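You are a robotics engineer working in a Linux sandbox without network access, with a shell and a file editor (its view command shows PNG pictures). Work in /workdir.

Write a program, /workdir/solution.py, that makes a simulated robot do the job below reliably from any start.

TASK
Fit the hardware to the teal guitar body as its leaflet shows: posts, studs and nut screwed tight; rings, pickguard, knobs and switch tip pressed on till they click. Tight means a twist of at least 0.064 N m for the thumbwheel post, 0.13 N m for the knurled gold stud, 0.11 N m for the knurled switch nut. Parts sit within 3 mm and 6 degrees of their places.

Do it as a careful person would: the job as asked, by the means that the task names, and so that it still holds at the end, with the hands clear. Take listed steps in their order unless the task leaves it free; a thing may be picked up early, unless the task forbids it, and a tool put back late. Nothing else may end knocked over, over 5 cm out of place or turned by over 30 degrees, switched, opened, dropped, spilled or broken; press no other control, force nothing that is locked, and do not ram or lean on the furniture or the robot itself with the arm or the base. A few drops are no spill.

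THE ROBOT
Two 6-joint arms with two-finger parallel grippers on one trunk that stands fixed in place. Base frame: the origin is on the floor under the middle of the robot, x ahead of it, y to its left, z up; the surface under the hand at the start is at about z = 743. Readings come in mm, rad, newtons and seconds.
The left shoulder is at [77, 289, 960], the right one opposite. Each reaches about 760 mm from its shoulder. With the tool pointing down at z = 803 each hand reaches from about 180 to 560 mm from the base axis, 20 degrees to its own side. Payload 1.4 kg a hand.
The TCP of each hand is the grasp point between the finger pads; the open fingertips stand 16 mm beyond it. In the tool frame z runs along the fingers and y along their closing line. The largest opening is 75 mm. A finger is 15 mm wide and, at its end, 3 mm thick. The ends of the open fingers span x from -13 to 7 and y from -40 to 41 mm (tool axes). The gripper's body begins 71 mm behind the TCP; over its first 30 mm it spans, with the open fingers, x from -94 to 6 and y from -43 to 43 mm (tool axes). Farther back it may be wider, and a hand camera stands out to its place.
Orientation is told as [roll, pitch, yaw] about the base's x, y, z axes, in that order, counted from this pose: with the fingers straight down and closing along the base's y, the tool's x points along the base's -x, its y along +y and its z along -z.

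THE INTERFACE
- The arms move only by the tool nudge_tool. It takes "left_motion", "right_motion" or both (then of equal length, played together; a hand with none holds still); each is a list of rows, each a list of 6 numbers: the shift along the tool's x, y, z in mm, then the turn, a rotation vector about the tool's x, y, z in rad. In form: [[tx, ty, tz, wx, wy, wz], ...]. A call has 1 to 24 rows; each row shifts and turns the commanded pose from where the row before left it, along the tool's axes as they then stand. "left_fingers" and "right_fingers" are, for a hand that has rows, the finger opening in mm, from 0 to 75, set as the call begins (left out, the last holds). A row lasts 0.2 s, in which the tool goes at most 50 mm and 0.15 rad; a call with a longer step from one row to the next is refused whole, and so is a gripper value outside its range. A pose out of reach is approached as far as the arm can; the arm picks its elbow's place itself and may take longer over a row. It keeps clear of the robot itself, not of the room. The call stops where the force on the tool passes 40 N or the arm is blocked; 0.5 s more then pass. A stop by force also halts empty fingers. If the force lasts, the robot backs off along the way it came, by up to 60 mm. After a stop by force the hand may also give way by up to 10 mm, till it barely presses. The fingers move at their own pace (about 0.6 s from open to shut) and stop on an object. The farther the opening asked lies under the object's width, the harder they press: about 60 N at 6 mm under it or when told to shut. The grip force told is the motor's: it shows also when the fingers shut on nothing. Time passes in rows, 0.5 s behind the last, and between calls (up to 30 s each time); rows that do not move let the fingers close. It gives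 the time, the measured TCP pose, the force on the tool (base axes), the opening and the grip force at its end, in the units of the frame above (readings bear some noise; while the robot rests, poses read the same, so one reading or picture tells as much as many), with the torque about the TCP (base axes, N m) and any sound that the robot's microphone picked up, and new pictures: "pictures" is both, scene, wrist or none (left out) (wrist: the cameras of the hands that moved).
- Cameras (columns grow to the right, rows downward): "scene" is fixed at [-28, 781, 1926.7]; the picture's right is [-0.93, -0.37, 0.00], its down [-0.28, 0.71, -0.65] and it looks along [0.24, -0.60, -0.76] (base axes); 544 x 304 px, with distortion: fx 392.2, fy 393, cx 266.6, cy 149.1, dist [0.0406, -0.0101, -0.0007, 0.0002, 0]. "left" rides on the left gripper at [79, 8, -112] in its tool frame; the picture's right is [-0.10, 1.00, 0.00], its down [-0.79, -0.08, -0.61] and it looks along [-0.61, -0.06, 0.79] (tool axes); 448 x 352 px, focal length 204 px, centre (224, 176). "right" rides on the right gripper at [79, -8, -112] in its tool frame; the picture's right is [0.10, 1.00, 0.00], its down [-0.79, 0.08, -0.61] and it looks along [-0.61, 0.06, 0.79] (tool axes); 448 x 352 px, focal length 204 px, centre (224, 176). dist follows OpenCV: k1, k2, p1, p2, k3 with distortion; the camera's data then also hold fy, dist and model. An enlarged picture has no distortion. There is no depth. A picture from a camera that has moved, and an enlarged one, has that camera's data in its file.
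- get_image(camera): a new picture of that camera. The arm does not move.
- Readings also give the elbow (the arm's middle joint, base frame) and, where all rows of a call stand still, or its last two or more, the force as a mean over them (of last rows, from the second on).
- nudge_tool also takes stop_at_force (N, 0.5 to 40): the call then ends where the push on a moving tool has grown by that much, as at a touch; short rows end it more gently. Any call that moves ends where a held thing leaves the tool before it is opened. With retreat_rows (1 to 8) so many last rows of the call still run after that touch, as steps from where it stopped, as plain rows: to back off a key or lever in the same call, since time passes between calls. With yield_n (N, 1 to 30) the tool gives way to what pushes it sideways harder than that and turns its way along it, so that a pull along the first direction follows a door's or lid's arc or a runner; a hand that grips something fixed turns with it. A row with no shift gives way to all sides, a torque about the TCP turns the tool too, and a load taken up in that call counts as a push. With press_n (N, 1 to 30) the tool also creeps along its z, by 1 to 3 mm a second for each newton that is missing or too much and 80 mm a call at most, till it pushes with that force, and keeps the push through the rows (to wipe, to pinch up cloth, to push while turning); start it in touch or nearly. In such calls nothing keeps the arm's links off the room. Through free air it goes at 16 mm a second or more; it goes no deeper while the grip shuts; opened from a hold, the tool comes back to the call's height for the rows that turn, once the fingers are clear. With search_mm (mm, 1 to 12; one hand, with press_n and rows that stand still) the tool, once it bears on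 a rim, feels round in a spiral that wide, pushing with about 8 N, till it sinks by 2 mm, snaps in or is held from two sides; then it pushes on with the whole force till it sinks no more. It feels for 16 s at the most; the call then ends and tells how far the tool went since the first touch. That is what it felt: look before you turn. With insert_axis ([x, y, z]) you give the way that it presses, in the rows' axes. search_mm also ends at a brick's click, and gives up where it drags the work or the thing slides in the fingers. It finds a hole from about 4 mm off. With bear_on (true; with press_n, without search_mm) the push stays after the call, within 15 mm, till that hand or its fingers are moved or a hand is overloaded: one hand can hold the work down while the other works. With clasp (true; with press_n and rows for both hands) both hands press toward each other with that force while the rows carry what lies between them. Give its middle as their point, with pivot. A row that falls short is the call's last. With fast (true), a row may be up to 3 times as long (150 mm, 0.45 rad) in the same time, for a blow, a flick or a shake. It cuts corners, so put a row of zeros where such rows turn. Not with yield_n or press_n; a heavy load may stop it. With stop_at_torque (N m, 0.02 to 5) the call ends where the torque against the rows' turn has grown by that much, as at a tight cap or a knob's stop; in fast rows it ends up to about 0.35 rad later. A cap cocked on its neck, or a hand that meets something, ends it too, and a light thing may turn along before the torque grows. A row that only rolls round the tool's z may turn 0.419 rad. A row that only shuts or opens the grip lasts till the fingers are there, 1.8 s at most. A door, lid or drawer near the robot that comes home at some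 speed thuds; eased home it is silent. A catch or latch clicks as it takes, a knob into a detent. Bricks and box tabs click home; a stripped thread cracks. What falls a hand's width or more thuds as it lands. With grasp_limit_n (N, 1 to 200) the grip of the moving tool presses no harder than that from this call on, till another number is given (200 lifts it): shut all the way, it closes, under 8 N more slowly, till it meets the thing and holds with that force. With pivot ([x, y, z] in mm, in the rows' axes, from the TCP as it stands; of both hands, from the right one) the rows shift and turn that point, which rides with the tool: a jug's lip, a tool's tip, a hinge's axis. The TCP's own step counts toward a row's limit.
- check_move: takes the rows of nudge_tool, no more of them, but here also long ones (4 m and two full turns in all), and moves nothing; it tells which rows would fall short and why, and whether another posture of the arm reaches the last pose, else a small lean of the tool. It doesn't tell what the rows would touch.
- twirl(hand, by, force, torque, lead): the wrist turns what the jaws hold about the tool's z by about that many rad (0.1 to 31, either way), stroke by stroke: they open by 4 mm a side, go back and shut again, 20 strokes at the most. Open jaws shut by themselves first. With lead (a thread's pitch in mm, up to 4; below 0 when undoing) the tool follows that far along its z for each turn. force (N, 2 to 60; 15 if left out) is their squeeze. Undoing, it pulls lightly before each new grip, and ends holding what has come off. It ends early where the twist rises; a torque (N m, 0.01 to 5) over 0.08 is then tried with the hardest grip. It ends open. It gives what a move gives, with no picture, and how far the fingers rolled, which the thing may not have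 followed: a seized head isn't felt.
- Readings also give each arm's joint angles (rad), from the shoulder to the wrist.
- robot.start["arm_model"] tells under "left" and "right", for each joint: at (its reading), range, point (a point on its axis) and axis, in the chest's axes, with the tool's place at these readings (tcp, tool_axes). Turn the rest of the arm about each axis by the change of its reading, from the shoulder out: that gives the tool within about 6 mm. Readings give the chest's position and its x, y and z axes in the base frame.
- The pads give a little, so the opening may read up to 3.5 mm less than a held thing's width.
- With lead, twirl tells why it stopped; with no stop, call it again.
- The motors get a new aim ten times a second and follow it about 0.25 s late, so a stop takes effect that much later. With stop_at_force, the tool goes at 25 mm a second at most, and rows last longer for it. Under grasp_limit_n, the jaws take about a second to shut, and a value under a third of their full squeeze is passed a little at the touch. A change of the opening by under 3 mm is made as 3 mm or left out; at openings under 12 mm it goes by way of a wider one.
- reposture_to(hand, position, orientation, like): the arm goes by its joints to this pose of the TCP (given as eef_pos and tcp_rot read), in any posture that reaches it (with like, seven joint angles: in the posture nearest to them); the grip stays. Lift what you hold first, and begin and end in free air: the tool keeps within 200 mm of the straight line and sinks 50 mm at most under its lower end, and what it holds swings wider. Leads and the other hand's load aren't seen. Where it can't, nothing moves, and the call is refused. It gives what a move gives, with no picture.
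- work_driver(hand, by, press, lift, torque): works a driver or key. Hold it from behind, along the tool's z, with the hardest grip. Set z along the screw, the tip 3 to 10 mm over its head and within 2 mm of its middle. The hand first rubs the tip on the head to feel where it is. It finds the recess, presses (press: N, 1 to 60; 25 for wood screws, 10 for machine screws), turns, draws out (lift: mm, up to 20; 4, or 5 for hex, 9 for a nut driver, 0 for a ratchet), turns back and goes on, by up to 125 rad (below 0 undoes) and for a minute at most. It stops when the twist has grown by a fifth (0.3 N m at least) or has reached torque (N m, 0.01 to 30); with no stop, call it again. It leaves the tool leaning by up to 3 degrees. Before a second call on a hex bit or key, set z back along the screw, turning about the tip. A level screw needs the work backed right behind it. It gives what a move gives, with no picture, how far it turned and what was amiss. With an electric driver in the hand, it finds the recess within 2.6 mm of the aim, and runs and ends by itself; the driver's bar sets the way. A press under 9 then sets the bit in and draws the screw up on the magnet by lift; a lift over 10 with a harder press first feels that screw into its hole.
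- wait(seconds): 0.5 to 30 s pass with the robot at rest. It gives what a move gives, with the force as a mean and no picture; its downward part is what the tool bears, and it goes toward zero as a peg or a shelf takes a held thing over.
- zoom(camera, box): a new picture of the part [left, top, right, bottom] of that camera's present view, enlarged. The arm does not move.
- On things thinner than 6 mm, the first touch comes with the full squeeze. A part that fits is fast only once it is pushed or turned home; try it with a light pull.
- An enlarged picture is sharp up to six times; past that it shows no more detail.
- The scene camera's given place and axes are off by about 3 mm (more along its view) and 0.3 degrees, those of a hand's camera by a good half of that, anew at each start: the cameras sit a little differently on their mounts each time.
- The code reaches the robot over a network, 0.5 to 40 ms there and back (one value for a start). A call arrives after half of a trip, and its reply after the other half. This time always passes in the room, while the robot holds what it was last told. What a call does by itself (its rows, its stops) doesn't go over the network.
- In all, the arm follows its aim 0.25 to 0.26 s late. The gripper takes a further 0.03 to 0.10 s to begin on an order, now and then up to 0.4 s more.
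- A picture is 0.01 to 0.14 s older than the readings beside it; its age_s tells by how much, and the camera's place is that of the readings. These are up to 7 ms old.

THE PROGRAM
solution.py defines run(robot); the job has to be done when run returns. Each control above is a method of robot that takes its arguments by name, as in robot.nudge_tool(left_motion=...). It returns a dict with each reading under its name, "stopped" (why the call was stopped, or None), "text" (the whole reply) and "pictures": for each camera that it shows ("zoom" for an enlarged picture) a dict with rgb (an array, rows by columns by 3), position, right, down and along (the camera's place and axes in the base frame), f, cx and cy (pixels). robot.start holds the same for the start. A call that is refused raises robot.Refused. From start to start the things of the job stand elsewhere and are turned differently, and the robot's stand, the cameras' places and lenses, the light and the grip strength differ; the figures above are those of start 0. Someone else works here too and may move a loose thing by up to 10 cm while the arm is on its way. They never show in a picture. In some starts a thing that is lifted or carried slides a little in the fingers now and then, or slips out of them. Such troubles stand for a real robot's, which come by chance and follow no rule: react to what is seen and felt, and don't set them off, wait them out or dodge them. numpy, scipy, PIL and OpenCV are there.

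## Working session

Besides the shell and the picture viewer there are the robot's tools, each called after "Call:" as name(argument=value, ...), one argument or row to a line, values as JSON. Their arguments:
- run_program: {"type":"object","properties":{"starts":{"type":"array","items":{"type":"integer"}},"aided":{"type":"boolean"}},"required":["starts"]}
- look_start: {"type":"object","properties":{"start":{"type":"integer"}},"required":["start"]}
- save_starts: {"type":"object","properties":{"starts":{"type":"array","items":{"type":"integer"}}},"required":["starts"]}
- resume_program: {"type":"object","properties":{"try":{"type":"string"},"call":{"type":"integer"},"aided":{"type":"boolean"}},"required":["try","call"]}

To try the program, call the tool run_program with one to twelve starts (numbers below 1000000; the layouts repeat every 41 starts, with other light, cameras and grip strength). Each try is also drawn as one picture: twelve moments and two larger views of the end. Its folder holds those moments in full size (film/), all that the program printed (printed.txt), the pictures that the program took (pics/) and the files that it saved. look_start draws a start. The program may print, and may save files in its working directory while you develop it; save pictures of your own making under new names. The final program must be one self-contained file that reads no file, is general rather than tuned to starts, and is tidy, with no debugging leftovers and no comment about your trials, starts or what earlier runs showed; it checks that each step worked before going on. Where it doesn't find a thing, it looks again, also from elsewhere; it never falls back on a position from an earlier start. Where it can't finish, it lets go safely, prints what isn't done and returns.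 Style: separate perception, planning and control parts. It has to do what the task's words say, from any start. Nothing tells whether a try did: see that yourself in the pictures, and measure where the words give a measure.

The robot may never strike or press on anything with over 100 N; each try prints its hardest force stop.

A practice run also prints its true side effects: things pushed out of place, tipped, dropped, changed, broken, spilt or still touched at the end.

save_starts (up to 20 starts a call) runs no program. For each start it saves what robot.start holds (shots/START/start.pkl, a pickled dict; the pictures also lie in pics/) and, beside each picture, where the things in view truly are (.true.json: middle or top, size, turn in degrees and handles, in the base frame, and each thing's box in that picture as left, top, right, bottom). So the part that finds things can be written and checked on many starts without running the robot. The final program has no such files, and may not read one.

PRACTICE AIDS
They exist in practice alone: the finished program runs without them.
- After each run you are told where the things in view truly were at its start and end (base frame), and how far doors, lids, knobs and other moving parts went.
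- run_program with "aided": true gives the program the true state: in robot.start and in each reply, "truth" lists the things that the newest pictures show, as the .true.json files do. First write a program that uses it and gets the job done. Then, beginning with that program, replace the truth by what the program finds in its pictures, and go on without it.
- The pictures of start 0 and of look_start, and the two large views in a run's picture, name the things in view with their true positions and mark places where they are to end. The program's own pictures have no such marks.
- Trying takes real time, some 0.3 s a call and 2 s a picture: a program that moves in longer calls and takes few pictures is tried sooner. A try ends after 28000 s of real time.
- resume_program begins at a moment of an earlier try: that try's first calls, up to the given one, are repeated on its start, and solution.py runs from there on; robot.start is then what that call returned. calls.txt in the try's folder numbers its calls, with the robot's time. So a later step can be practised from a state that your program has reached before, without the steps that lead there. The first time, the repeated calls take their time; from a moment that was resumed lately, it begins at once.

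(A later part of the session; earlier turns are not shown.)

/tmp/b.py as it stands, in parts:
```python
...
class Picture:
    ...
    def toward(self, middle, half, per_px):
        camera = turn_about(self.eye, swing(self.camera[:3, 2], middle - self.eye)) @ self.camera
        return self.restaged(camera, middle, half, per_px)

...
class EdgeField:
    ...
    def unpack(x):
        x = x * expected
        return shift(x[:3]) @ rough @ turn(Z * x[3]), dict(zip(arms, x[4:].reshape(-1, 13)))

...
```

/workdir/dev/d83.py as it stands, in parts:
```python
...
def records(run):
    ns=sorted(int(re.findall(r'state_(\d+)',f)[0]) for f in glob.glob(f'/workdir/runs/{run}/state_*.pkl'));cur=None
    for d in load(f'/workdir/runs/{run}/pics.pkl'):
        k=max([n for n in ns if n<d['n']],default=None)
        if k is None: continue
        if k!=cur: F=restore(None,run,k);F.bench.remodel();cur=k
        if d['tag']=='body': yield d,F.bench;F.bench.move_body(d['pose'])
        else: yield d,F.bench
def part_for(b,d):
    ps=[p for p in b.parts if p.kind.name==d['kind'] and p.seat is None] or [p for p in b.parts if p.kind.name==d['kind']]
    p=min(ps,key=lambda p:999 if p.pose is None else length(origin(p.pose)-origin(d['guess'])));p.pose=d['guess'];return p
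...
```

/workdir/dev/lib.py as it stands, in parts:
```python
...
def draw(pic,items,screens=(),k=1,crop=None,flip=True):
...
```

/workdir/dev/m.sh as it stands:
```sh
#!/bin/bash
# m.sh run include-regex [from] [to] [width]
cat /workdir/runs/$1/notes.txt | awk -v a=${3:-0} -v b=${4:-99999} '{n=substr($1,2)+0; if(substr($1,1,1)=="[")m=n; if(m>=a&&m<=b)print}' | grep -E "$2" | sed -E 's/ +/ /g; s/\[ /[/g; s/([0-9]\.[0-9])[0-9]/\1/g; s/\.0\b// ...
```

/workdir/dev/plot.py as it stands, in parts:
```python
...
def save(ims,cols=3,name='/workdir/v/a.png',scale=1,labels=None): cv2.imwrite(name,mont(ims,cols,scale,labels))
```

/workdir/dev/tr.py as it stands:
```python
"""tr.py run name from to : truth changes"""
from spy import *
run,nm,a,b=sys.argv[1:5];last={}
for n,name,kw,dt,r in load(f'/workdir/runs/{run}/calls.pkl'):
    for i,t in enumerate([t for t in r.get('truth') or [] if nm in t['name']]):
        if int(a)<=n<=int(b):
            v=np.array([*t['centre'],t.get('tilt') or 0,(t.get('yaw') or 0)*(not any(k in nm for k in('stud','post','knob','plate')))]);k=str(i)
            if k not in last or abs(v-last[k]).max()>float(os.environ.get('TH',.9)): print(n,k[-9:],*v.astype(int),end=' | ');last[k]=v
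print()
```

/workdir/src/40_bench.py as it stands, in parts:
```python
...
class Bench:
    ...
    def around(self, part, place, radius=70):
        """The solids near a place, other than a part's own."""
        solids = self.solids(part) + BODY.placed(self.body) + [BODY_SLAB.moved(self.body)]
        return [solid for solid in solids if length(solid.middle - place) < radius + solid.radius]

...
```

Call:
run_program(
  starts=[0,3,4,8,9,14,16,17,18,19],
  aided=true,
)

```text
start 0: the program ran to its end; ended at 811 s after 711 calls; force stops 0; side effects: none; picture: runs/034_start0/film.png
truly, at the start (base frame, mm): cream humbucker middle [299.0, -592.0, 751.0], turned -76.0 degrees; silver humbucker middle [444.0, -588.0, 751.0], turned 155.0 degrees; black humbucker middle [281.0, -484.0, 751.0], turned -100.0 degrees; saddle bridge middle [366.0, 337.0, 746.0], turned -144.0 degrees; gold tailpiece middle [571.0, 178.0, 747.0], turned -109.0 degrees; round switch plate middle [594.0, -413.0, 741.0], turned -40.0 degrees; thumbwheel post middle [544.0, 254.0, 755.0], turned -11.0 degrees; thumbwheel post middle [475.0, 246.0, 755.0], turned 151.0 degrees; knurled gold stud middle [371.0, 113.0, 753.0], turned 65.0 degrees; knurled gold stud middle [533.0, 299.0, 753.0], turned 123.0 degrees; pickup ring middle [433.0, -416.0, 744.0], turned -90.0 degrees; pickup ring middle [431.0, -487.0, 744.0], turned -97.0 degrees; pickup ring middle [734.0, -398.0, 744.0], turned 101.0 degrees; cream pickguard middle [536.0, -465.0, 755.0], turned -90.0 degrees; amber volume knob middle [590.0, 254.0, 748.0], turned 162.0 degrees; amber volume knob middle [267.0, 167.0, 748.0], turned -136.0 degrees
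truly, at the end (base frame, mm): silver humbucker middle [444.0, -588.0, 751.0], turned 155.0 degrees; black humbucker middle [281.0, -484.0, 751.0], turned -100.0 degrees; saddle bridge middle [366.0, 337.0, 746.0], turned -144.0 degrees; gold tailpiece middle [425.0, -51.0, 794.0], turned -58.0 degrees; round switch plate middle [594.0, -413.0, 741.0], turned -40.0 degrees; thumbwheel post middle [544.0, 254.0, 755.0], turned -11.0 degrees; thumbwheel post middle [475.0, 246.0, 755.0], turned 151.0 degrees; knurled gold stud middle [394.0, 25.0, 798.0], turned 68.0 degrees; knurled gold stud middle [461.0, -26.0, 795.0], turned -165.0 degrees; pickup ring middle [431.0, -416.0, 744.0], turned -90.0 degrees; pickup ring middle [431.0, -487.0, 744.0], turned -97.0 degrees; pickup ring middle [734.0, -398.0, 744.0], turned 101.0 degrees; cream pickguard middle [503.0, -456.0, 749.0], turned -95.0 degrees; amber volume knob middle [590.0, 254.0, 748.0], turned 162.0 degrees; amber volume knob middle [267.0, 167.0, 748.0], turned -136.0 degrees; black tone knob middle [490.0, 380.0, 748.0], turned 155.0 degrees
Trying again: the gold stud does not come free.
Trying again: the tailpiece is not where it was.

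start 3: the program ran to its end; ended at 840 s after 696 calls; force stops 0; side effects: none; picture: runs/034_start3/film.png
truly, at the start (base frame, mm): cream humbucker middle [367.0, -425.0, 751.0], turned -159.0 degrees; silver humbucker middle [328.0, -274.0, 751.0], turned -164.0 degrees; black humbucker middle [352.0, -349.0, 751.0], turned -86.0 degrees; saddle bridge middle [390.0, 349.0, 746.0], turned 168.0 degrees; gold tailpiece middle [621.0, 333.0, 747.0], turned 13.0 degrees; round switch plate middle [514.0, -428.0, 741.0], turned 80.0 degrees; thumbwheel post middle [433.0, 309.0, 755.0], turned 36.0 degrees; thumbwheel post middle [437.0, 369.0, 748.0], turned -149.0 degrees; knurled gold stud middle [743.0, 290.0, 753.0], turned 179.0 degrees; knurled gold stud middle [520.0, 325.0, 753.0], turned -50.0 degrees; pickup ring middle [697.0, -297.0, 744.0], turned 161.0 degrees; pickup ring middle [471.0, -305.0, 744.0], turned 143.0 degrees; pickup ring middle [530.0, -451.0, 746.0], turned -171.0 degrees; cream pickguard middle [580.0, -311.0, 755.0], turned -92.0 degrees; amber volume knob middle [330.0, 303.0, 748.0], turned 110.0 degrees; amber volume knob middle [709.0, 340.0, 748.0], turned -143.0 degrees
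truly, at the end (base frame, mm): cream humbucker middle [367.0, -425.0, 751.0], turned -159.0 degrees; silver humbucker middle [328.0, -274.0, 751.0], turned -164.0 degrees; black humbucker middle [352.0, -349.0, 751.0], turned -86.0 degrees; saddle bridge middle [390.0, 349.0, 746.0], turned 168.0 degrees; gold tailpiece middle [469.0, 124.0, 792.0], turned -91.0 degrees; round switch plate middle [514.0, -428.0, 741.0], turned 80.0 degrees; thumbwheel post middle [433.0, 309.0, 755.0], turned 36.0 degrees; thumbwheel post middle [437.0, 369.0, 748.0], turned -149.0 degrees; knurled gold stud middle [511.0, 124.0, 788.0], turned 97.0 degrees; knurled gold stud middle [429.0, 124.0, 788.0], turned -2.0 degrees; pickup ring middle [697.0, -297.0, 744.0], turned 161.0 degrees; pickup ring middle [471.0, -305.0, 744.0], turned 143.0 degrees; pickup ring middle [530.0, -451.0, 746.0], turned -171.0 degrees; cream pickguard middle [580.0, -311.0, 755.0], turned -92.0 degrees; amber volume knob middle [330.0, 303.0, 748.0], turned 110.0 degrees; amber volume knob middle [709.0, 340.0, 748.0], turned -143.0 degrees

start 4: the program ran to its end; ended at 922 s after 772 calls; force stops 0; side effects: none; picture: runs/034_start4/film.png
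truly, at the start (base frame, mm): cream humbucker middle [276.0, -596.0, 751.0], turned -176.0 degrees; silver humbucker middle [275.0, -392.0, 751.0], turned 87.0 degrees; black humbucker middle [299.0, -502.0, 751.0], turned -56.0 degrees; saddle bridge middle [320.0, 284.0, 746.0], turned 73.0 degrees; gold tailpiece middle [558.0, 189.0, 747.0], turned 101.0 degrees; round switch plate middle [646.0, -556.0, 741.0], turned 149.0 degrees; thumbwheel post middle [478.0, 159.0, 755.0], turned 27.0 degrees; knurled gold stud middle [392.0, 362.0, 753.0], turned 88.0 degrees; knurled gold stud middle [334.0, 201.0, 753.0], turned 66.0 degrees; pickup ring middle [428.0, -428.0, 744.0], turned -97.0 degrees; pickup ring middle [433.0, -511.0, 744.0], turned -85.0 degrees; pickup ring middle [394.0, -587.0, 744.0], turned 101.0 degrees; cream pickguard middle [545.0, -467.0, 755.0], turned -90.0 degrees; amber volume knob middle [759.0, 118.0, 748.0], turned -143.0 degrees; amber volume knob middle [524.0, 301.0, 748.0], turned -159.0 degrees; black tone knob middle [321.0, 346.0, 748.0], turned 8.0 degrees
truly, at the end (base frame, mm): cream humbucker middle [276.0, -596.0, 751.0], turned -176.0 degrees; silver humbucker middle [275.0, -392.0, 751.0], turned 87.0 degrees; black humbucker middle [299.0, -502.0, 751.0], turned -56.0 degrees; saddle bridge middle [320.0, 284.0, 746.0], turned 73.0 degrees; gold tailpiece middle [558.0, 189.0, 747.0], turned 101.0 degrees; round switch plate middle [504.0, -291.0, 786.0], turned 177.0 degrees; thumbwheel post middle [604.0, 105.0, 755.0], turned 96.0 degrees; thumbwheel post middle [478.0, 159.0, 755.0], turned 27.0 degrees; knurled gold stud middle [334.0, 201.0, 753.0], turned 66.0 degrees; pickup ring middle [428.0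, -428.0, 744.0], turned -97.0 degrees; pickup ring middle [433.0, -511.0, 744.0], turned -85.0 degrees; pickup ring middle [394.0, -587.0, 744.0], turned 101.0 degrees; cream pickguard middle [545.0, -467.0, 755.0], turned -90.0 degrees; amber volume knob middle [294.0, -56.0, 796.0], turned 54.0 degrees; amber volume knob middle [322.0, -102.0, 796.0], turned 143.0 degrees; black tone knob middle [321.0, 346.0, 748.0], turned 8.0 degrees
Trying again: the amber knob does not get to its place.

start 8: the program ran to its end; ended at 795 s after 673 calls; force stops 0; side effects: none; picture: runs/034_start8/film.png
truly, at the start (base frame, mm): cream humbucker middle [625.0, -502.0, 751.0], turned -162.0 degrees; silver humbucker middle [347.0, -414.0, 751.0], turned 101.0 degrees; black humbucker middle [307.0, -496.0, 751.0], turned 129.0 degrees; saddle bridge middle [389.0, 187.0, 746.0], turned 176.0 degrees; gold tailpiece middle [736.0, 88.0, 747.0], turned 47.0 degrees; round switch plate middle [578.0, -417.0, 745.0], turned -156.0 degrees; thumbwheel post middle [497.0, 118.0, 755.0], turned -161.0 degrees; knurled gold stud middle [260.0, 201.0, 753.0], turned -153.0 degrees; knurled gold stud middle [387.0, 357.0, 753.0], turned -126.0 degrees; pickup ring middle [448.0, -408.0, 744.0], turned 97.0 degrees; pickup ring middle [447.0, -509.0, 744.0], turned 28.0 degrees; pickup ring middle [334.0, -591.0, 744.0], turned -105.0 degrees; cream pickguard middle [536.0, -465.0, 755.0], turned -90.0 degrees; amber volume knob middle [335.0, 139.0, 748.0], turned -106.0 degrees; amber volume knob middle [326.0, 283.0, 748.0], turned -59.0 degrees; black tone knob middle [604.0, 175.0, 748.0], turned -163.0 degrees
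truly, at the end (base frame, mm): cream humbucker middle [625.0, -502.0, 751.0], turned -162.0 degrees; silver humbucker middle [347.0, -414.0, 751.0], turned 101.0 degrees; black humbucker middle [307.0, -496.0, 751.0], turned 129.0 degrees; saddle bridge middle [389.0, 187.0, 746.0], turned 176.0 degrees; gold tailpiece middle [419.0, -26.0, 792.0], turned 89.0 degrees; round switch plate middle [578.0, -417.0, 745.0], turned -156.0 degrees; thumbwheel post middle [497.0, 118.0, 755.0], turned -161.0 degrees; thumbwheel post middle [642.0, 75.0, 755.0], turned 172.0 degrees; knurled gold stud middle [379.0, -26.0, 788.0], turned -127.0 degrees; knurled gold stud middle [461.0, -26.0, 788.0], turned -132.0 degrees; pickup ring middle [448.0, -408.0, 744.0], turned 97.0 degrees; pickup ring middle [447.0, -509.0, 744.0], turned 28.0 degrees; pickup ring middle [334.0, -591.0, 744.0], turned -105.0 degrees; cream pickguard middle [536.0, -465.0, 755.0], turned -90.0 degrees; amber volume knob middle [335.0, 139.0, 748.0], turned -106.0 degrees; amber volume knob middle [326.0, 283.0, 748.0], turned -59.0 degrees

start 9: the program ran to its end; ended at 609 s after 638 calls; force stops 0; side effects: none; picture: runs/034_start9/film.png
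truly, at the start (base frame, mm): cream humbucker middle [362.0, -646.0, 751.0], turned -83.0 degrees; silver humbucker middle [329.0, -469.0, 751.0], turned -108.0 degrees; black humbucker middle [353.0, -570.0, 751.0], turned -110.0 degrees; saddle bridge middle [599.0, 160.0, 746.0], turned -4.0 degrees; gold tailpiece middle [688.0, 92.0, 747.0], turned -112.0 degrees; round switch plate middle [627.0, -584.0, 746.0], turned 147.0 degrees; thumbwheel post middle [683.0, 262.0, 755.0], turned -153.0 degrees; knurled gold stud middle [556.0, 75.0, 753.0], turned 158.0 degrees; knurled gold stud middle [363.0, 75.0, 753.0], turned 13.0 degrees; pickup ring middle [474.0, -487.0, 744.0], turned -81.0 degrees; pickup ring middle [712.0, -631.0, 744.0], turned 145.0 degrees; pickup ring middle [487.0, -611.0, 744.0], turned 82.0 degrees; cream pickguard middle [586.0, -518.0, 755.0], turned -95.0 degrees; amber volume knob middle [583.0, 307.0, 748.0], turned -14.0 degrees; amber volume knob middle [331.0, 186.0, 748.0], turned 46.0 degrees; black tone knob middle [522.0, 336.0, 748.0], turned 6.0 degrees
truly, at the end (base frame, mm): cream humbucker middle [469.0, -282.0, 784.0], turned 90.0 degrees; silver humbucker middle [470.0, -226.0, 784.0], turned -90.0 degrees; black humbucker middle [470.0, -170.0, 784.0], turned -90.0 degrees; saddle bridge middle [599.0, 160.0, 746.0], turned -4.0 degrees; gold tailpiece middle [688.0, 92.0, 747.0], turned -112.0 degrees; round switch plate middle [622.0, -577.0, 747.0], turned 141.0 degrees; thumbwheel post middle [686.0, 153.0, 755.0], turned -68.0 degrees; thumbwheel post middle [683.0, 262.0, 755.0], turned -153.0 degrees; knurled gold stud middle [556.0, 75.0, 753.0], turned 158.0 degrees; knurled gold stud middle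 [363.0, 75.0, 753.0], turned 13.0 degrees; pickup ring middle [470.0, -170.0, 789.0], turned -90.0 degrees; pickup ring middle [470.0, -282.0, 789.0], turned 90.0 degrees; pickup ring middle [470.0, -226.0, 789.0], turned 90.0 degrees; cream pickguard middle [398.0, -256.0, 793.0], turned -90.0 degrees; amber volume knob middle [583.0, 307.0, 748.0], turned -14.0 degrees; amber volume knob middle [331.0, 186.0, 748.0], turned 46.0 degrees

start 14: the program ran to its end; ended at 514 s after 421 calls; force stops 0; side effects: none; picture: runs/034_start14/film.png
truly, at the start (base frame, mm): cream humbucker middle [359.0, -653.0, 751.0], turned 24.0 degrees; silver humbucker middle [339.0, -462.0, 751.0], turned 70.0 degrees; black humbucker middle [361.0, -564.0, 751.0], turned -84.0 degrees; saddle bridge middle [562.0, 231.0, 746.0], turned 175.0 degrees; gold tailpiece middle [362.0, 81.0, 747.0], turned 63.0 degrees; round switch plate middle [549.0, -468.0, 746.0], turned -174.0 degrees; thumbwheel post middle [353.0, 168.0, 755.0], turned 137.0 degrees; thumbwheel post middle [397.0, 192.0, 755.0], turned -70.0 degrees; knurled gold stud middle [592.0, 93.0, 753.0], turned 173.0 degrees; knurled gold stud middle [690.0, 130.0, 753.0], turned -72.0 degrees; pickup ring middle [446.0, -484.0, 744.0], turned 102.0 degrees; pickup ring middle [687.0, -570.0, 744.0], turned -24.0 degrees; pickup ring middle [477.0, -606.0, 744.0], turned -140.0 degrees; cream pickguard middle [586.0, -515.0, 755.0], turned -90.0 degrees; amber volume knob middle [399.0, 261.0, 748.0], turned -166.0 degrees; amber volume knob middle [601.0, 137.0, 748.0], turned -127.0 degrees
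truly, at the end (base frame, mm): cream humbucker middle [359.0, -653.0, 751.0], turned 24.0 degrees; silver humbucker middle [339.0, -462.0, 751.0], turned 70.0 degrees; black humbucker middle [361.0, -564.0, 751.0], turned -84.0 degrees; saddle bridge middle [470.0, -124.0, 800.0], turned 90.0 degrees; gold tailpiece middle [362.0, 81.0, 747.0], turned 63.0 degrees; round switch plate middle [549.0, -468.0, 746.0], turned -174.0 degrees; thumbwheel post middle [507.0, -124.0, 791.0], turned -120.0 degrees; thumbwheel post middle [433.0, -124.0, 791.0], turned -41.0 degrees; knurled gold stud middle [592.0, 93.0, 753.0], turned 173.0 degrees; knurled gold stud middle [690.0, 130.0, 753.0], turned -72.0 degrees; pickup ring middle [446.0, -484.0, 744.0], turned 102.0 degrees; pickup ring middle [687.0, -570.0, 744.0], turned -24.0 degrees; pickup ring middle [477.0, -606.0, 744.0], turned -140.0 degrees; cream pickguard middle [586.0, -515.0, 755.0], turned -90.0 degrees; amber volume knob middle [399.0, 261.0, 748.0], turned -166.0 degrees; amber volume knob middle [601.0, 137.0, 748.0], turned -127.0 degrees

start 16: the program ran to its end; ended at 598 s after 535 calls; force stops 0; side effects: none; picture: runs/034_start16/film.png
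truly, at the start (base frame, mm): cream humbucker middle [436.0, -504.0, 751.0], turned -176.0 degrees; silver humbucker middle [273.0, -388.0, 751.0], turned -159.0 degrees; black humbucker middle [275.0, -497.0, 751.0], turned 168.0 degrees; saddle bridge middle [742.0, 247.0, 746.0], turned -29.0 degrees; gold tailpiece middle [562.0, 290.0, 747.0], turned 0.0 degrees; round switch plate middle [684.0, -297.0, 741.0], turned 106.0 degrees; thumbwheel post middle [265.0, 436.0, 755.0], turned 176.0 degrees; thumbwheel post middle [378.0, 384.0, 755.0], turned -40.0 degrees; knurled gold stud middle [502.0, 221.0, 753.0], turned 144.0 degrees; knurled gold stud middle [615.0, 262.0, 753.0], turned -28.0 degrees; pickup ring middle [411.0, -313.0, 744.0], turned -88.0 degrees; pickup ring middle [384.0, -393.0, 744.0], turned 65.0 degrees; pickup ring middle [646.0, -443.0, 744.0], turned -79.0 degrees; cream pickguard middle [539.0, -398.0, 755.0], turned -87.0 degrees; amber volume knob middle [508.0, 357.0, 748.0], turned -130.0 degrees; amber volume knob middle [320.0, 403.0, 748.0], turned -131.0 degrees
truly, at the end (base frame, mm): cream humbucker middle [436.0, -504.0, 751.0], turned -176.0 degrees; silver humbucker middle [273.0, -388.0, 751.0], turned -159.0 degrees; black humbucker middle [275.0, -497.0, 751.0], turned 168.0 degrees; saddle bridge middle [420.0, 27.0, 800.0], turned -90.0 degrees; gold tailpiece middle [562.0, 290.0, 747.0], turned 0.0 degrees; round switch plate middle [684.0, -297.0, 741.0], turned 106.0 degrees; thumbwheel post middle [383.0, 26.0, 791.0], turned -62.0 degrees; thumbwheel post middle [457.0, 26.0, 791.0], turned -102.0 degrees; knurled gold stud middle [502.0, 221.0, 753.0], turned 144.0 degrees; knurled gold stud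 middle [615.0, 262.0, 753.0], turned -28.0 degrees; pickup ring middle [411.0, -313.0, 744.0], turned -88.0 degrees; pickup ring middle [384.0, -393.0, 744.0], turned 65.0 degrees; pickup ring middle [646.0, -443.0, 744.0], turned -79.0 degrees; cream pickguard middle [348.0, -106.0, 793.0], turned -90.0 degrees; amber volume knob middle [508.0, 357.0, 748.0], turned -130.0 degrees; black tone knob middle [258.0, 303.0, 748.0], turned -44.0 degrees
Trying again: it is not clear how the bridge sits in the fingers.

start 17: the program ran to its end; ended at 595 s after 615 calls; force stops 0; side effects: none; picture: runs/034_start17/film.png
truly, at the start (base frame, mm): cream humbucker middle [299.0, -565.0, 751.0], turned -100.0 degrees; silver humbucker middle [328.0, -410.0, 751.0], turned -12.0 degrees; black humbucker middle [302.0, -505.0, 751.0], turned -89.0 degrees; saddle bridge middle [622.0, 268.0, 746.0], turned 80.0 degrees; gold tailpiece middle [575.0, 174.0, 747.0], turned 4.0 degrees; round switch plate middle [566.0, -459.0, 752.0], turned 161.0 degrees; thumbwheel post middle [513.0, 116.0, 755.0], turned 82.0 degrees; knurled gold stud middle [281.0, 296.0, 753.0], turned -167.0 degrees; knurled gold stud middle [256.0, 130.0, 753.0], turned 0.0 degrees; pickup ring middle [425.0, -422.0, 744.0], turned -90.0 degrees; pickup ring middle [710.0, -444.0, 744.0], turned -177.0 degrees; pickup ring middle [421.0, -520.0, 744.0], turned 37.0 degrees; cream pickguard middle [536.0, -465.0, 755.0], turned -90.0 degrees; amber volume knob middle [316.0, 352.0, 748.0], turned 64.0 degrees; amber volume knob middle [507.0, 281.0, 748.0], turned -100.0 degrees; black tone knob middle [329.0, 129.0, 748.0], turned 114.0 degrees
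truly, at the end (base frame, mm): cream humbucker middle [420.0, -231.0, 784.0], turned -90.0 degrees; silver humbucker middle [420.0, -176.0, 784.0], turned -90.0 degrees; black humbucker middle [420.0, -120.0, 784.0], turned -90.0 degrees; saddle bridge middle [622.0, 268.0, 746.0], turned 80.0 degrees; gold tailpiece middle [575.0, 174.0, 747.0], turned 4.0 degrees; thumbwheel post middle [513.0, 116.0, 755.0], turned 82.0 degrees; thumbwheel post middle [664.0, 122.0, 755.0], turned 176.0 degrees; knurled gold stud middle [281.0, 296.0, 753.0], turned -167.0 degrees; knurled gold stud middle [256.0, 130.0, 753.0], turned 0.0 degrees; pickup ring middle [420.0, -120.0, 789.0], turned -90.0 degrees; pickup ring middle [420.0, -232.0, 789.0], turned 90.0 degrees; pickup ring middle [420.0, -176.0, 789.0], turned 90.0 degrees; cream pickguard middle [536.0, -465.0, 755.0], turned -90.0 degrees; amber volume knob middle [316.0, 352.0, 748.0], turned 64.0 degrees; amber volume knob middle [507.0, 281.0, 748.0], turned -100.0 degrees; black tone knob middle [730.0, 143.0, 748.0], turned 177.0 degrees
Trying again: the pickup ring is not where it was.

start 18: the program ran to its end; ended at 430 s after 446 calls; force stops 0; side effects: none; picture: runs/034_start18/film.png
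truly, at the start (base frame, mm): cream humbucker middle [318.0, -496.0, 751.0], turned -96.0 degrees; silver humbucker middle [332.0, -412.0, 751.0], turned -97.0 degrees; black humbucker middle [450.0, -423.0, 751.0], turned -108.0 degrees; saddle bridge middle [542.0, 202.0, 746.0], turned -46.0 degrees; gold tailpiece middle [426.0, 369.0, 747.0], turned 58.0 degrees; round switch plate middle [610.0, -410.0, 741.0], turned 14.0 degrees; thumbwheel post middle [374.0, 184.0, 755.0], turned 36.0 degrees; thumbwheel post middle [531.0, 290.0, 755.0], turned 69.0 degrees; knurled gold stud middle [587.0, 123.0, 753.0], turned 145.0 degrees; knurled gold stud middle [676.0, 117.0, 753.0], turned 47.0 degrees; pickup ring middle [741.0, -440.0, 744.0], turned 88.0 degrees; pickup ring middle [430.0, -495.0, 744.0], turned -84.0 degrees; pickup ring middle [435.0, -593.0, 744.0], turned 144.0 degrees; cream pickguard middle [536.0, -465.0, 755.0], turned -90.0 degrees; amber volume knob middle [312.0, 251.0, 748.0], turned -171.0 degrees; amber volume knob middle [638.0, 287.0, 748.0], turned -156.0 degrees
truly, at the end (base frame, mm): cream humbucker middle [420.0, -232.0, 784.0], turned -90.0 degrees; silver humbucker middle [420.0, -176.0, 784.0], turned -90.0 degrees; black humbucker middle [420.0, -120.0, 784.0], turned -90.0 degrees; saddle bridge middle [542.0, 202.0, 746.0], turned -46.0 degrees; gold tailpiece middle [426.0, 369.0, 747.0], turned 58.0 degrees; round switch plate middle [610.0, -410.0, 741.0], turned 14.0 degrees; thumbwheel post middle [374.0, 184.0, 755.0], turned 36.0 degrees; thumbwheel post middle [531.0, 290.0, 755.0], turned 69.0 degrees; knurled gold stud middle [587.0, 123.0, 753.0], turned 145.0 degrees; knurled gold stud middle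 [676.0, 117.0, 753.0], turned 47.0 degrees; pickup ring middle [420.0, -176.0, 789.0], turned -90.0 degrees; pickup ring middle [420.0, -120.0, 789.0], turned -90.0 degrees; pickup ring middle [420.0, -232.0, 789.0], turned 90.0 degrees; cream pickguard middle [536.0, -465.0, 755.0], turned -90.0 degrees; amber volume knob middle [312.0, 251.0, 748.0], turned -171.0 degrees; amber volume knob middle [638.0, 287.0, 748.0], turned -156.0 degrees

start 19: the program ran to its end; ended at 651 s after 641 calls; force stops 0; side effects: none; picture: runs/034_start19/film.png
truly, at the start (base frame, mm): cream humbucker middle [296.0, -617.0, 751.0], turned -31.0 degrees; silver humbucker middle [293.0, -471.0, 751.0], turned -96.0 degrees; black humbucker middle [271.0, -536.0, 751.0], turned -99.0 degrees; saddle bridge middle [552.0, 164.0, 746.0], turned 1.0 degrees; gold tailpiece middle [736.0, 65.0, 747.0], turned 124.0 degrees; round switch plate middle [598.0, -653.0, 741.0], turned -162.0 degrees; thumbwheel post middle [383.0, 236.0, 755.0], turned -75.0 degrees; thumbwheel post middle [458.0, 296.0, 755.0], turned -22.0 degrees; knurled gold stud middle [499.0, 160.0, 753.0], turned -88.0 degrees; knurled gold stud middle [551.0, 274.0, 753.0], turned 72.0 degrees; pickup ring middle [685.0, -575.0, 744.0], turned 120.0 degrees; pickup ring middle [405.0, -502.0, 744.0], turned -135.0 degrees; pickup ring middle [431.0, -628.0, 744.0], turned -114.0 degrees; cream pickguard middle [536.0, -515.0, 755.0], turned -90.0 degrees; amber volume knob middle [690.0, 170.0, 748.0], turned -23.0 degrees; amber volume knob middle [319.0, 312.0, 748.0], turned 108.0 degrees
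truly, at the end (base frame, mm): cream humbucker middle [420.0, -282.0, 784.0], turned -90.0 degrees; silver humbucker middle [420.0, -226.0, 784.0], turned -90.0 degrees; black humbucker middle [420.0, -170.0, 784.0], turned -90.0 degrees; saddle bridge middle [552.0, 164.0, 746.0], turned 1.0 degrees; gold tailpiece middle [421.0, -76.0, 792.0], turned 90.0 degrees; round switch plate middle [504.0, -342.0, 786.0], turned -162.0 degrees; pickup ring middle [420.0, -282.0, 789.0], turned 90.0 degrees; pickup ring middle [420.0, -170.0, 789.0], turned -90.0 degrees; pickup ring middle [420.0, -226.0, 789.0], turned 90.0 degrees; cream pickguard middle [536.0, -515.0, 755.0], turned -90.0 degrees; amber volume knob middle [690.0, 170.0, 748.0], turned -23.0 degrees; amber volume knob middle [319.0, 312.0, 748.0], turned 108.0 degrees; black tone knob middle [258.0, 119.0, 748.0], turned 49.0 degrees; black tone knob middle [338.0, 221.0, 748.0], turned -32.0 degrees; switch tip middle [573.0, 78.0, 749.0], turned -95.0 degrees; fret packet middle [300.0, 405.0, 749.0], turned -96.0 degrees
```

```bash
cd /workdir/dev; ./m.sh 034_start0 'plan|TROUBLE| at |=====|>>|MISSED|lifted|pressed|closed|sweep|FAILED' 125 480 130 | head -c 9000; python tr.py 034_start0 tailpiece 170 711 | head -c 1500
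```

```text
[128 116s] ===== 2 tailpiece
[128 116s] plan tailpiece n 1 total 1.7 pick 0.4 put 1.3 left tilt 0.2 0.2 from [566.6 183.2 744.9] to 0 [414.6 -24.3 784.9] mins 
[133 154s] plan tailpiece n 1 total 1.7 pick 0.4 put 1.3 left tilt 0.2 0.2 from [565.8 179.1 744.9] to 0 [414.6 -24.3 784.9] mins 
[152 167s] closed 17.1 8.7 23.2 [-2.7 0.7 0. ]
[153 169s] lifted 16 9.7 [0.8 -0.3 -2.9]
[158 174s] at [1.2 0.3 13.2 0.1 -0.2 -0.2 ] F [0.7 0.4 0.4] open 17.1
[161 175s] at [1.3 0.9 5.7 0.3 -0.2 -0.2] F [0.3 -0.3 0.3] open 17.1
[165 177s] at [-0.9 -1.2 5.9 -0.1 0.2 0] F [2.8 -2.8 -0.5] open 17.1
[168 178s] at [0.9 0.8 0.4 0.1 -0.2 0] F [0.3 0.8 1.9] open 17.1
[171 179s] at [0.9 0.7 0.4 0.1 -0.2 -0] F [-1.3 0.9 2. ] open 17.1
[172 182s] pressed 4 [1.2 -1.3 6.3] [] [1.1 0.8 -0.1 0.1 -0.2 -0]
[175 183s] at [0.8 0.6 0.3 0 -0.2 -0.1 ] F [-2.1 2.5 -0.3] open 17.1
[178 185s] at [0.9 0.5 0.2 0 -0.2 -0] F [-0.8 -0.1 -1.5] open 35.1
[178 185s] ===== 3 gold stud
[178 185s] plan gold stud n 1 total 0 pick 0 put 0 left tilt -0 0 from [365.8 118.2 748.7] to 0 [373 -25.8 775.2] mins [0. 0.1] [0
[181 190s] plan gold stud n 1 total 0 pick 0 put 0 left tilt -0 0 from [364.8 115.2 750.7] to 0 [373 -25.8 775.2] mins [0. 0.1] [0
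[198 202s] closed 17.2 9.6 25.2 [0.2 -0 -0.2]
[199 204s] lifted 16 14 [0.7 0.3 -0.9]
[204 209s] at [-1.3 -0.2 21.1 -0 0 0] F [0.5 0.8 -0.3] open 17.1
[207 210s] at [-1.1 -0.2 14.9 -0 0 -0.1] F [-0.2 -0.2 0.1] open 17.1
[211 212s] at [-0.5 -1.3 15.1 0 -0 2.3] F [2.2 -0.7 -0.1] open 17.1
[215 213s] at [1 -1.1 14.9 0.1 -0.4 2.9] F [-2.2 1.8 -0.7] open 17.1
[220 216s] at [-0.2 -0.6 15 0.1 0.1 1.3] F [4.6 -4.3 -1.2] open 17.1
[223 217s] at [0.3 -0.2 6.6 0.2 0.3 1.3] F [1.1 0.6 1.8] open 17.2
[226 218s] at [0.3 -0.3 6.7 0 0.4 0.4] F [4.4 -2.9 -1.1] open 17.1
[227 220s] pressed 4 [1.4 -1.5 6.6] [] [1 -0.2 5.6 0. 0.2 0.3]
[230 222s] at [0.3 -0.3 6.7 0 0.4 0.2] F [1.5 -0.1 1. ] open 17.1
[233 224s] at [0.4 -0.3 6.3 -0.1 -0 0.2] F [1.5 -1.5 -1.1] open 35.1
[233 224s] plan gold stud n 1 total 1 pick 0.2 put 0.8 left tilt 0.2 0.2 from [529.2 304.4 750.1] to 0 [454.6 -24. 775.6] mins [0.
[237 231s] plan gold stud n 1 total 1 pick 0.2 put 0.8 left tilt 0.2 0.2 from [527.9 302.1 750.8] to 0 [454.6 -24. 775.6] mins [0.
[244 238s] closed 17.1 9.6 25.2 [0.6 -0.2 0]
[245 239s] lifted 16 16 [0.6 0.7 -0.8]
[251 248s] at [0.3 2.2 22 0.3 -0 -0.4] F [0.2 0. -0.6] open 17.1
[254 249s] at [0.3 0.4 15.6 -0.2 0 -0.1] F [0.1 -0.5 0.3] open 17.1
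[259 252s] at [-0.1 -0.9 15.8 -0.5 0.2 3.2] F [2.7 -2.9 0.7] open 17.1
[262 253s] at [0 -0.5 7. 0.4 0.1 3.3] F [-3.8 4.4 -0.4] open 17.1
[265 254s] at [0 -0.6 6.9 0.2 0.1 0.4] F [2.1 0.3 -0.9] open 17.1
[266 257s] pressed 4 [-0.4 0.6 4.5] [] [0.3 -0.6 4.9 0.1 0.1 0.1]
[269 258s] at [0 -0.7 6.9 0.3 0.1 0] F [-2.2 1.6 0. ] open 17.1
[272 260s] at [0 -0.5 7.1 0.2 0 0] F [-2.2 1.6 -1.5] open 35.1
[278 272s] at [-0.5 -0.4 13.6 172.4 2 -1.1] F [-3. -2.7 -1. ] open 75
[278 272s] plan gold stud n 86 total 0.2 pick 0 put 0 right tilt 0 -0 from [457. -25.9 795.7] to 47 [394. 24. 784.6] mins [0.2 0. 
[281 280s] plan gold stud n 86 total 0.2 pick 0 put 0 right tilt 0 -0 from [455 -22 795.8] to 47 [394. 24. 784.6] mins [0.1 0. ] [
[287 287s] closed 17.4 9.6 25.2 [1.2 1.5 0]
[288 288s] lifted 16 1.4 [0.2 -0.4 -8.7]
[289 289s] TROUBLE the gold stud does not come free [('fit_part', 107), ('set_in', 83), ('fetch', 129), ('fetch', 137), ('take', 8
[300 303s] at [-0.5 -0.2 13.2 172.8 1.9 -1.6] F [-3.4 -2.5 -1.2] open 75
[300 303s] plan gold stud n 86 total 0.8 pick 0.7 put 0 left tilt 0 -0 from [373.2 -24.5 795.1] to 47 [392. 24. 784.6] mins [0.7 0
[306 319s] plan gold stud n 86 total 0.8 pick 0.7 put 0 left tilt 0 -0 from [373 -24 795.1] to 47 [392. 24. 784.6] mins [0.7 0.7] 
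[310 330s] plan gold stud n 86 total 0.8 pick 0.7 put 0 left tilt -0 -0 from [374 -24.3 794.9] to 47 [392. 24. 784.6] mins [0.7 0.
[316 338s] closed 17.2 9.6 25.2 [1.9 -1.1 0.6]
[317 339s] lifted 16 15.1 [1. -0.2 -0.7]
[326 349s] plan tailpiece n 43 total inf pick inf put inf left tilt -0.1 -3.1 from [414.3 -21.4 792.3] to 0 [415.5 -22 786] mins [
170 0 419 -25 792 0 -90 | 337 0 425 -51 794 2 -58 | 
```

```bash
cd /workdir/dev && ./m.sh 034_start4 'plan|drag|TROUBLE|=====|>>|assigned amber|closed' 125 480 150 | head -c 5000; python tr.py 034_start4 amber 130 500 | head -c 800
```

```text
[128 117s] assigned amber knob 0.9 [759.1 113.6 743.9] 0
[128 117s] assigned amber knob 0.9 [529.4 298.8 745.6] 0
[128 117s] ===== 15 amber knob
[128 117s] plan amber knob n 1 total 0 pick 0 put 0 left tilt -0 -0 from [529.4 298.8 745.6] to 0 [318.4 -107.6 788.1] mins [0. inf] [0. 0.]
[133 154s] plan amber knob n 1 total 0 pick 0 put 0 left tilt 0 -0 from [528.9 295.9 746.2] to 0 [318.4 -107.6 788.1] mins [0. inf] [0. 0.]
[137 163s] plan amber knob n 1 total 0 pick 0 put 0 left tilt 0 -0 from [528.4 295.9 745] to 0 [318.4 -107.6 788.1] mins [0. inf] [0. 0.]
[142 168s] closed 23.8 12.2 31 [-0.8 0.2 1.4]
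[166 188s] >> nudge_tool {'heard': 'snap'}
[172 191s] ===== 16 amber knob
[172 191s] drag amber knob 6.1 [-25.1 6.7 0. ] tilt 0.9 side -0.8 [-0 0.1 15.7]
[175 198s] drag amber knob 6.3 [-25 6.9 0. ] tilt 0.9 side -0.8 [-0. -0. 15.5]
[194 214s] assigned amber knob 0.8 [757.8 107.9 745.6 ] 0
[194 214s] drag amber knob 6.1 [-25 6.9 0. ] tilt 0.9 side -0.8 [-0. 0 15.6]
[197 221s] drag amber knob 6.2 [-25 7. 0. ] tilt 0.9 side 0.8 [-0. -0. 15.5]
[217 244s] assigned amber knob 0.8 [755.6 109.6 745.4 ] 0
[217 244s] drag amber knob 6 [-25 6.8 0. ] tilt 0.9 side -0.8 [-0. 0 15.6]
[220 251s] drag amber knob 6.1 [-25 6.9 0. ] tilt 0.9 side -0.8 [-0. -0. 15.5]
[239 268s] assigned amber knob 0.9 [753.2 110 745.3 ] 0
[239 268s] drag amber knob 6 [-25 6.8 0. ] tilt 0.9 side -0.8 [-0 0 15.6]
[242 274s] drag amber knob 6 [-25 6.9 0. ] tilt 0.9 side -0.8 [-0. -0. 15.5]
[261 290s] assigned amber knob 0.8 [750 110.8 744.9] 0
[261 290s] drag amber knob 5.4 [-23.6 -10.9 0. ] tilt 0.9 side -0.8 [24.6 10.9 9.6 ]
[264 297s] drag amber knob 5.9 [-25 6.9 0. ] tilt 0.9 side -0.8 [-0. -0. 15.5]
[283 314s] assigned amber knob 0.9 [749.4 110.4 744.9] 0
[283 314s] drag amber knob 5.3 [-23.6 -10.8 0. ] tilt 0.9 side -0.8 [24.9 10.2 9.5]
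[286 321s] drag amber knob 5.9 [-25 7. 0. ] tilt 0.9 side -0.8 [-0. -0. 15.5]
[305 338s] assigned amber knob 0.8 [746.5 111.1 745.3] 0
[305 338s] drag amber knob 4.8 [-23.6 -10.8 0. ] tilt 1 side 0.6 [24.8 10.5 12.4 ]
[308 343s] drag amber knob 5.5 [-14.6 21.4 0. ] tilt 0.9 side 0.8 [16 -25.3 9.5]
[327 361s] assigned amber knob 0.9 [748.1 124.5 745.7] 0
[327 361s] TROUBLE the amber knob does not get to its place [('fit_part', 107), ('set_in', 83), ('fetch', 142)]
[345 382s] assigned amber knob 0.8 [746.4 124.5 745.3 ] 0
[345 382s] drag amber knob 4.2 [-25.1 6.4 0. ] tilt 0.9 side 0.8 [29 -7.5 9.8]
[348 389s] drag amber knob 4.3 [-23.4 -11.2 0. ] tilt 1 side 0.6 [24.4 11.5 12.3]
[367 405s] assigned amber knob 0.9 [730 114 745] 0
[367 405s] drag amber knob 0.4 [-25 6.9 0. ] tilt 0.9 side 0.7 [29.2 -6.7 9.7]
[367 405s] drag amber knob 0.4 [-25 6.9 0. ] tilt 0.9 side 0.7 [29.2 -6.7 9.7]
[370 413s] drag amber knob 0.3 [-25 7 0. ] tilt 0.9 side -0.7 [29.1 -6.9 9.5]
[390 436s] assigned amber knob 0.9 [711.6 119.9 745.1] 0
[390 436s] plan amber knob n 85 total 12.1 pick 4.6 put 2.9 left tilt 0.8 0.8 from [711.6 119.9 745.1] to 10 [518. 236. 740.1] mins [4.6 inf] [0. 0.]
[393 442s] plan amber knob n 85 total 11.4 pick 3.9 put 2.9 left tilt 0.8 0.8 from [710.6 117.4 746.9] to 10 [518. 236. 740.1] mins [3.9 inf] [0. 0.]
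[400 451s] closed 23.5 12.2 31 [3.4 -1.1 -0.6 ]
[411 468s] plan amber knob n 1 total 0 pick 0 put 0 left tilt -0 -0 from [510.3 233.6 744.9] to 0 [292.1 -61.1 788.1] mins [0. inf] [0. 0.]
[414 472s] plan amber knob n 1 total 0 pick 0 put 0 left tilt -0 -0 from [511.7 233.3 745.4 ] to 0 [292.1 -61.1 788.1] mins [0. inf] [0. 0.]
[422 479s] closed 23.5 12.2 31 [1.1 -0.1 -0.2]
[446 499s] >> nudge_tool {'heard': 'snap'}
[452 503s] ===== 17 switch plate
[452 503s] plan switch plate n 68 total 9.1 pick 2.4 put 2 right tilt 0.7 0.7 from [634.4 -572.1 744.5] to 37 [340. -546. 740.1] mins [inf 2.4] [inf 0
[458 518s] plan switch plate n 68 total 9.1 pick 2.4 put 2 right tilt 0.7 0.7 from [633.4 -569.8 743.7] to 37 [340. -546. 740.1] mins [inf 2.4] [inf 0
[464 527s] closed 32.3 16.3 40 [-1.3 0.1 5.2 ]
[475 546s] plan switch plate n 1 total 0 pick 0 put 0 right tilt -0 0 from [338.3 -548.1 743.3] to 0 [494.9 -301.8 788.1] mins [inf 0.] [inf 0.]
[478 550s] plan switch plate n 1 total 0 pick 0 put 0 right tilt -0 0 from [340 -547.7 743.2] to 0 [494.9 -301.8 788.1] mins [inf 0.] [inf 0.]
130 0 759 118 748 0 -143 | 130 1 524 301 748 0 -159 | 142 1 523 301 748 0 -158 | 143 1 525 301 764 1 -158 | 145 1 461 45 813 0 168 | 146 1 323 -99 814 1 142 | 150 1 322 -101 809 0 142 | 153 1 323 -103 809 0 145 | 156 1 322 -102 801 1 145 | 159 1 322 -102 797 0 142 | 166 1 322 -102 796 1 142 | 167 1 322 -102 796 1 143 | 170 1 322 -102 796 0 143 | 181 0 756 118 748 0 -143 | 204 0 754 119 748 0 -143 | 226 0 751 119 748 0 -143 | 247 0 752 119 748 0 -143 | 248 0 748 120 748 0 -143 | 270 0 746 120 748 0 -143 | 291 0 747 120 748 0 -143 | 292 0 745 120 748 0 -143 | 314 0 745 134 748 0 -154 | 354 0 727 124 748 0 -158 | 355 0 727 124 748 0 -157 | 356 0 727 123 748 0 -157 | 377 0 709 129 748 0 -158 | 379 0 708 129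 748 0 -158 | 400 0 708 130 748 1 -158 | 401 0 707 130 760 1 -158 | 403 0 588 229 794 20
```

```bash
cd /workdir/dev && ./m.sh 034_start0 'seated|attitude|part|body' 273 279 170; python tr.py 034_start0 pickguard 0 711; cat pick.py; grep -h -B1 -A0 " part sup" ../runs/034_*/notes.txt | grep -c seated;  grep " seated" ../runs/034_*/notes.txt | awk '$4<0.72' | cut -c9-100 | head -30
```

```text
[278 272s] body sup 0.9 moved [-0.3 3.5 1.1] [0.4 -0.1 0.1]
[278 272s] seated 0.5 [-0.8 -0.6 0.6 -0.2 -0.3 -0.1]
[278 272s] attitude [(0, 0.7, 41), (0, 0.7, 30), (1.5, 0.7, 48), (3, 0.8, 77)]
[278 272s] part sup 0.8 hue 0.6 merit 0.6 moved [-1.3 0.6 -0.3 ] lean 3 z 799.3
1 0 536 -465 755 0 -90 | 465 0 503 -456 749 27 -95 | 
"""pick.py W run:n[:R] ... : nearest kept picture at or before call n; R = half-size mm (0 = whole)"""
from spy import *; from plot import *
W=int(sys.argv[1]);ims=[];lab=[];C={}
for a in sys.argv[2:]:
    run,n,*R=a.split(':');run=run if '_' in run else os.environ['RUN']+'_start'+run
    D=C.setdefault(run,None) or load(f'/workdir/runs/{run}/pics.pkl');C[run]=D
    d=[d for d in D if d['n']<=int(n) and (R==['0'] or 'kind' in d)][-1];p=unpack(d['pic']);it=[]
    if 'kind' in d:
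        sh=KINDS[d['kind']].shape;r=float(R[0]) if R else sh.radius*1.1+9;it=[(sh,d['pose'])]
        if r: p=p.toward(apply(d['pose'],sh.middle),r,2*r/W)
    elif d['tag']=='body': it=[(BODY,d['pose'])]
    ims.append(draw(p,[] if os.environ.get('RAW') else it,k=W/p.size[0]));lab.append('%s:%d'%(run.split('start')[1],d['n']))
save(ims,max(1,min(len(ims),1500//W)),labels=lab)
171
034_start0/notes.txt:[278 272s]   seated 0.57 [-0.86 -0.66  0.67 -0.21 -0.32 -0.16]
034_start0/notes.txt:[300 303s]   seated 0.52 [-1.23  0.65  9.26  1.3   1.04  0.84]
034_start14/notes.txt:[233 284s]   seated 0.66 [ 0.01 -0.33 -0.38  0.21 -0.13  0.  ]
034_start4/notes.txt:[602 680s]   seated 0.7 [-0.61 -0.33  4.74  0.27 -0.39  0.  ]
034_start4/notes.txt:[769 915s]   seated 0.66 [-0.13  0.02  0.91 -0.86 -0.2   0.02]
```

```bash
cd /workdir/dev && cat > d93.py <<'EOF'
from d83 import *; from plot import *
run,n=sys.argv[1],int(sys.argv[2])
for d,b in records(run):
    if d['tag'] in('part','grip','seated'):
        if d['n']>=n-1 and d['tag']=='seated': break
        p=part_for(b,d);p.pose=d['pose']
p=part_for(b,d);pic=unpack(d['pic']);sh=p.kind.shape
print([ (q.kind.name,q.middle) for q in b.parts if q.kind is STUD])
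v=pic.toward(p.middle,60,.17)
save([draw(v,[]),draw(v,[(sh,d['home'])],b.around(p,p.middle))],2)
EOF
python d93.py 034_start0 278;  ./m.sh 034_start0 'plan|TROUBLE|drag|=====|>>|FAILED' 326 720 130 | head -20
```

```text
[('gold stud', array([527.91, 300.55, 767.87])), ('gold stud', array([457.  , -25.94, 795.72]))]
[326 349s] plan tailpiece n 43 total inf pick inf put inf left tilt -0.1 -3.1 from [414.3 -21.4 792.3] to 0 [415.5 -22 786] mins [
[326 349s] drag tailpiece -1.4 [-50.6 -42.3 0. ] tilt 2.6 side -0.2 [-16.8 1.5 -0.9]
[331 361s] drag tailpiece -1 [-32.9 -57.2 0. ] tilt 0.3 side 0.2 [-20.7 -9.9 9]
[455 477s] drag tailpiece -3.8 [-64.1 15.3 0. ] tilt 1.6 side 0.8 [-3.8 16.9 28.6]
[458 512s] drag tailpiece -3 [-53.9 38 0. ] tilt 1.6 side -0.9 [-5.6 7.4 28.6]
[583 632s] drag tailpiece -2.4 [-52.6 39.7 0. ] tilt 1.1 side 0.5 [-14.3 -5.6 -12.1 ]
[586 667s] TROUBLE the tailpiece is not where it was [('fit_part', 107), ('set_in', 83), ('fetch', 133), ('draw_nearer', 121), ('a
[710 777s] drag tailpiece -3.8 [-22.9 -61.9 0. ] tilt 1.6 side -0.7 [-20.4 -10.2 12.6]
```

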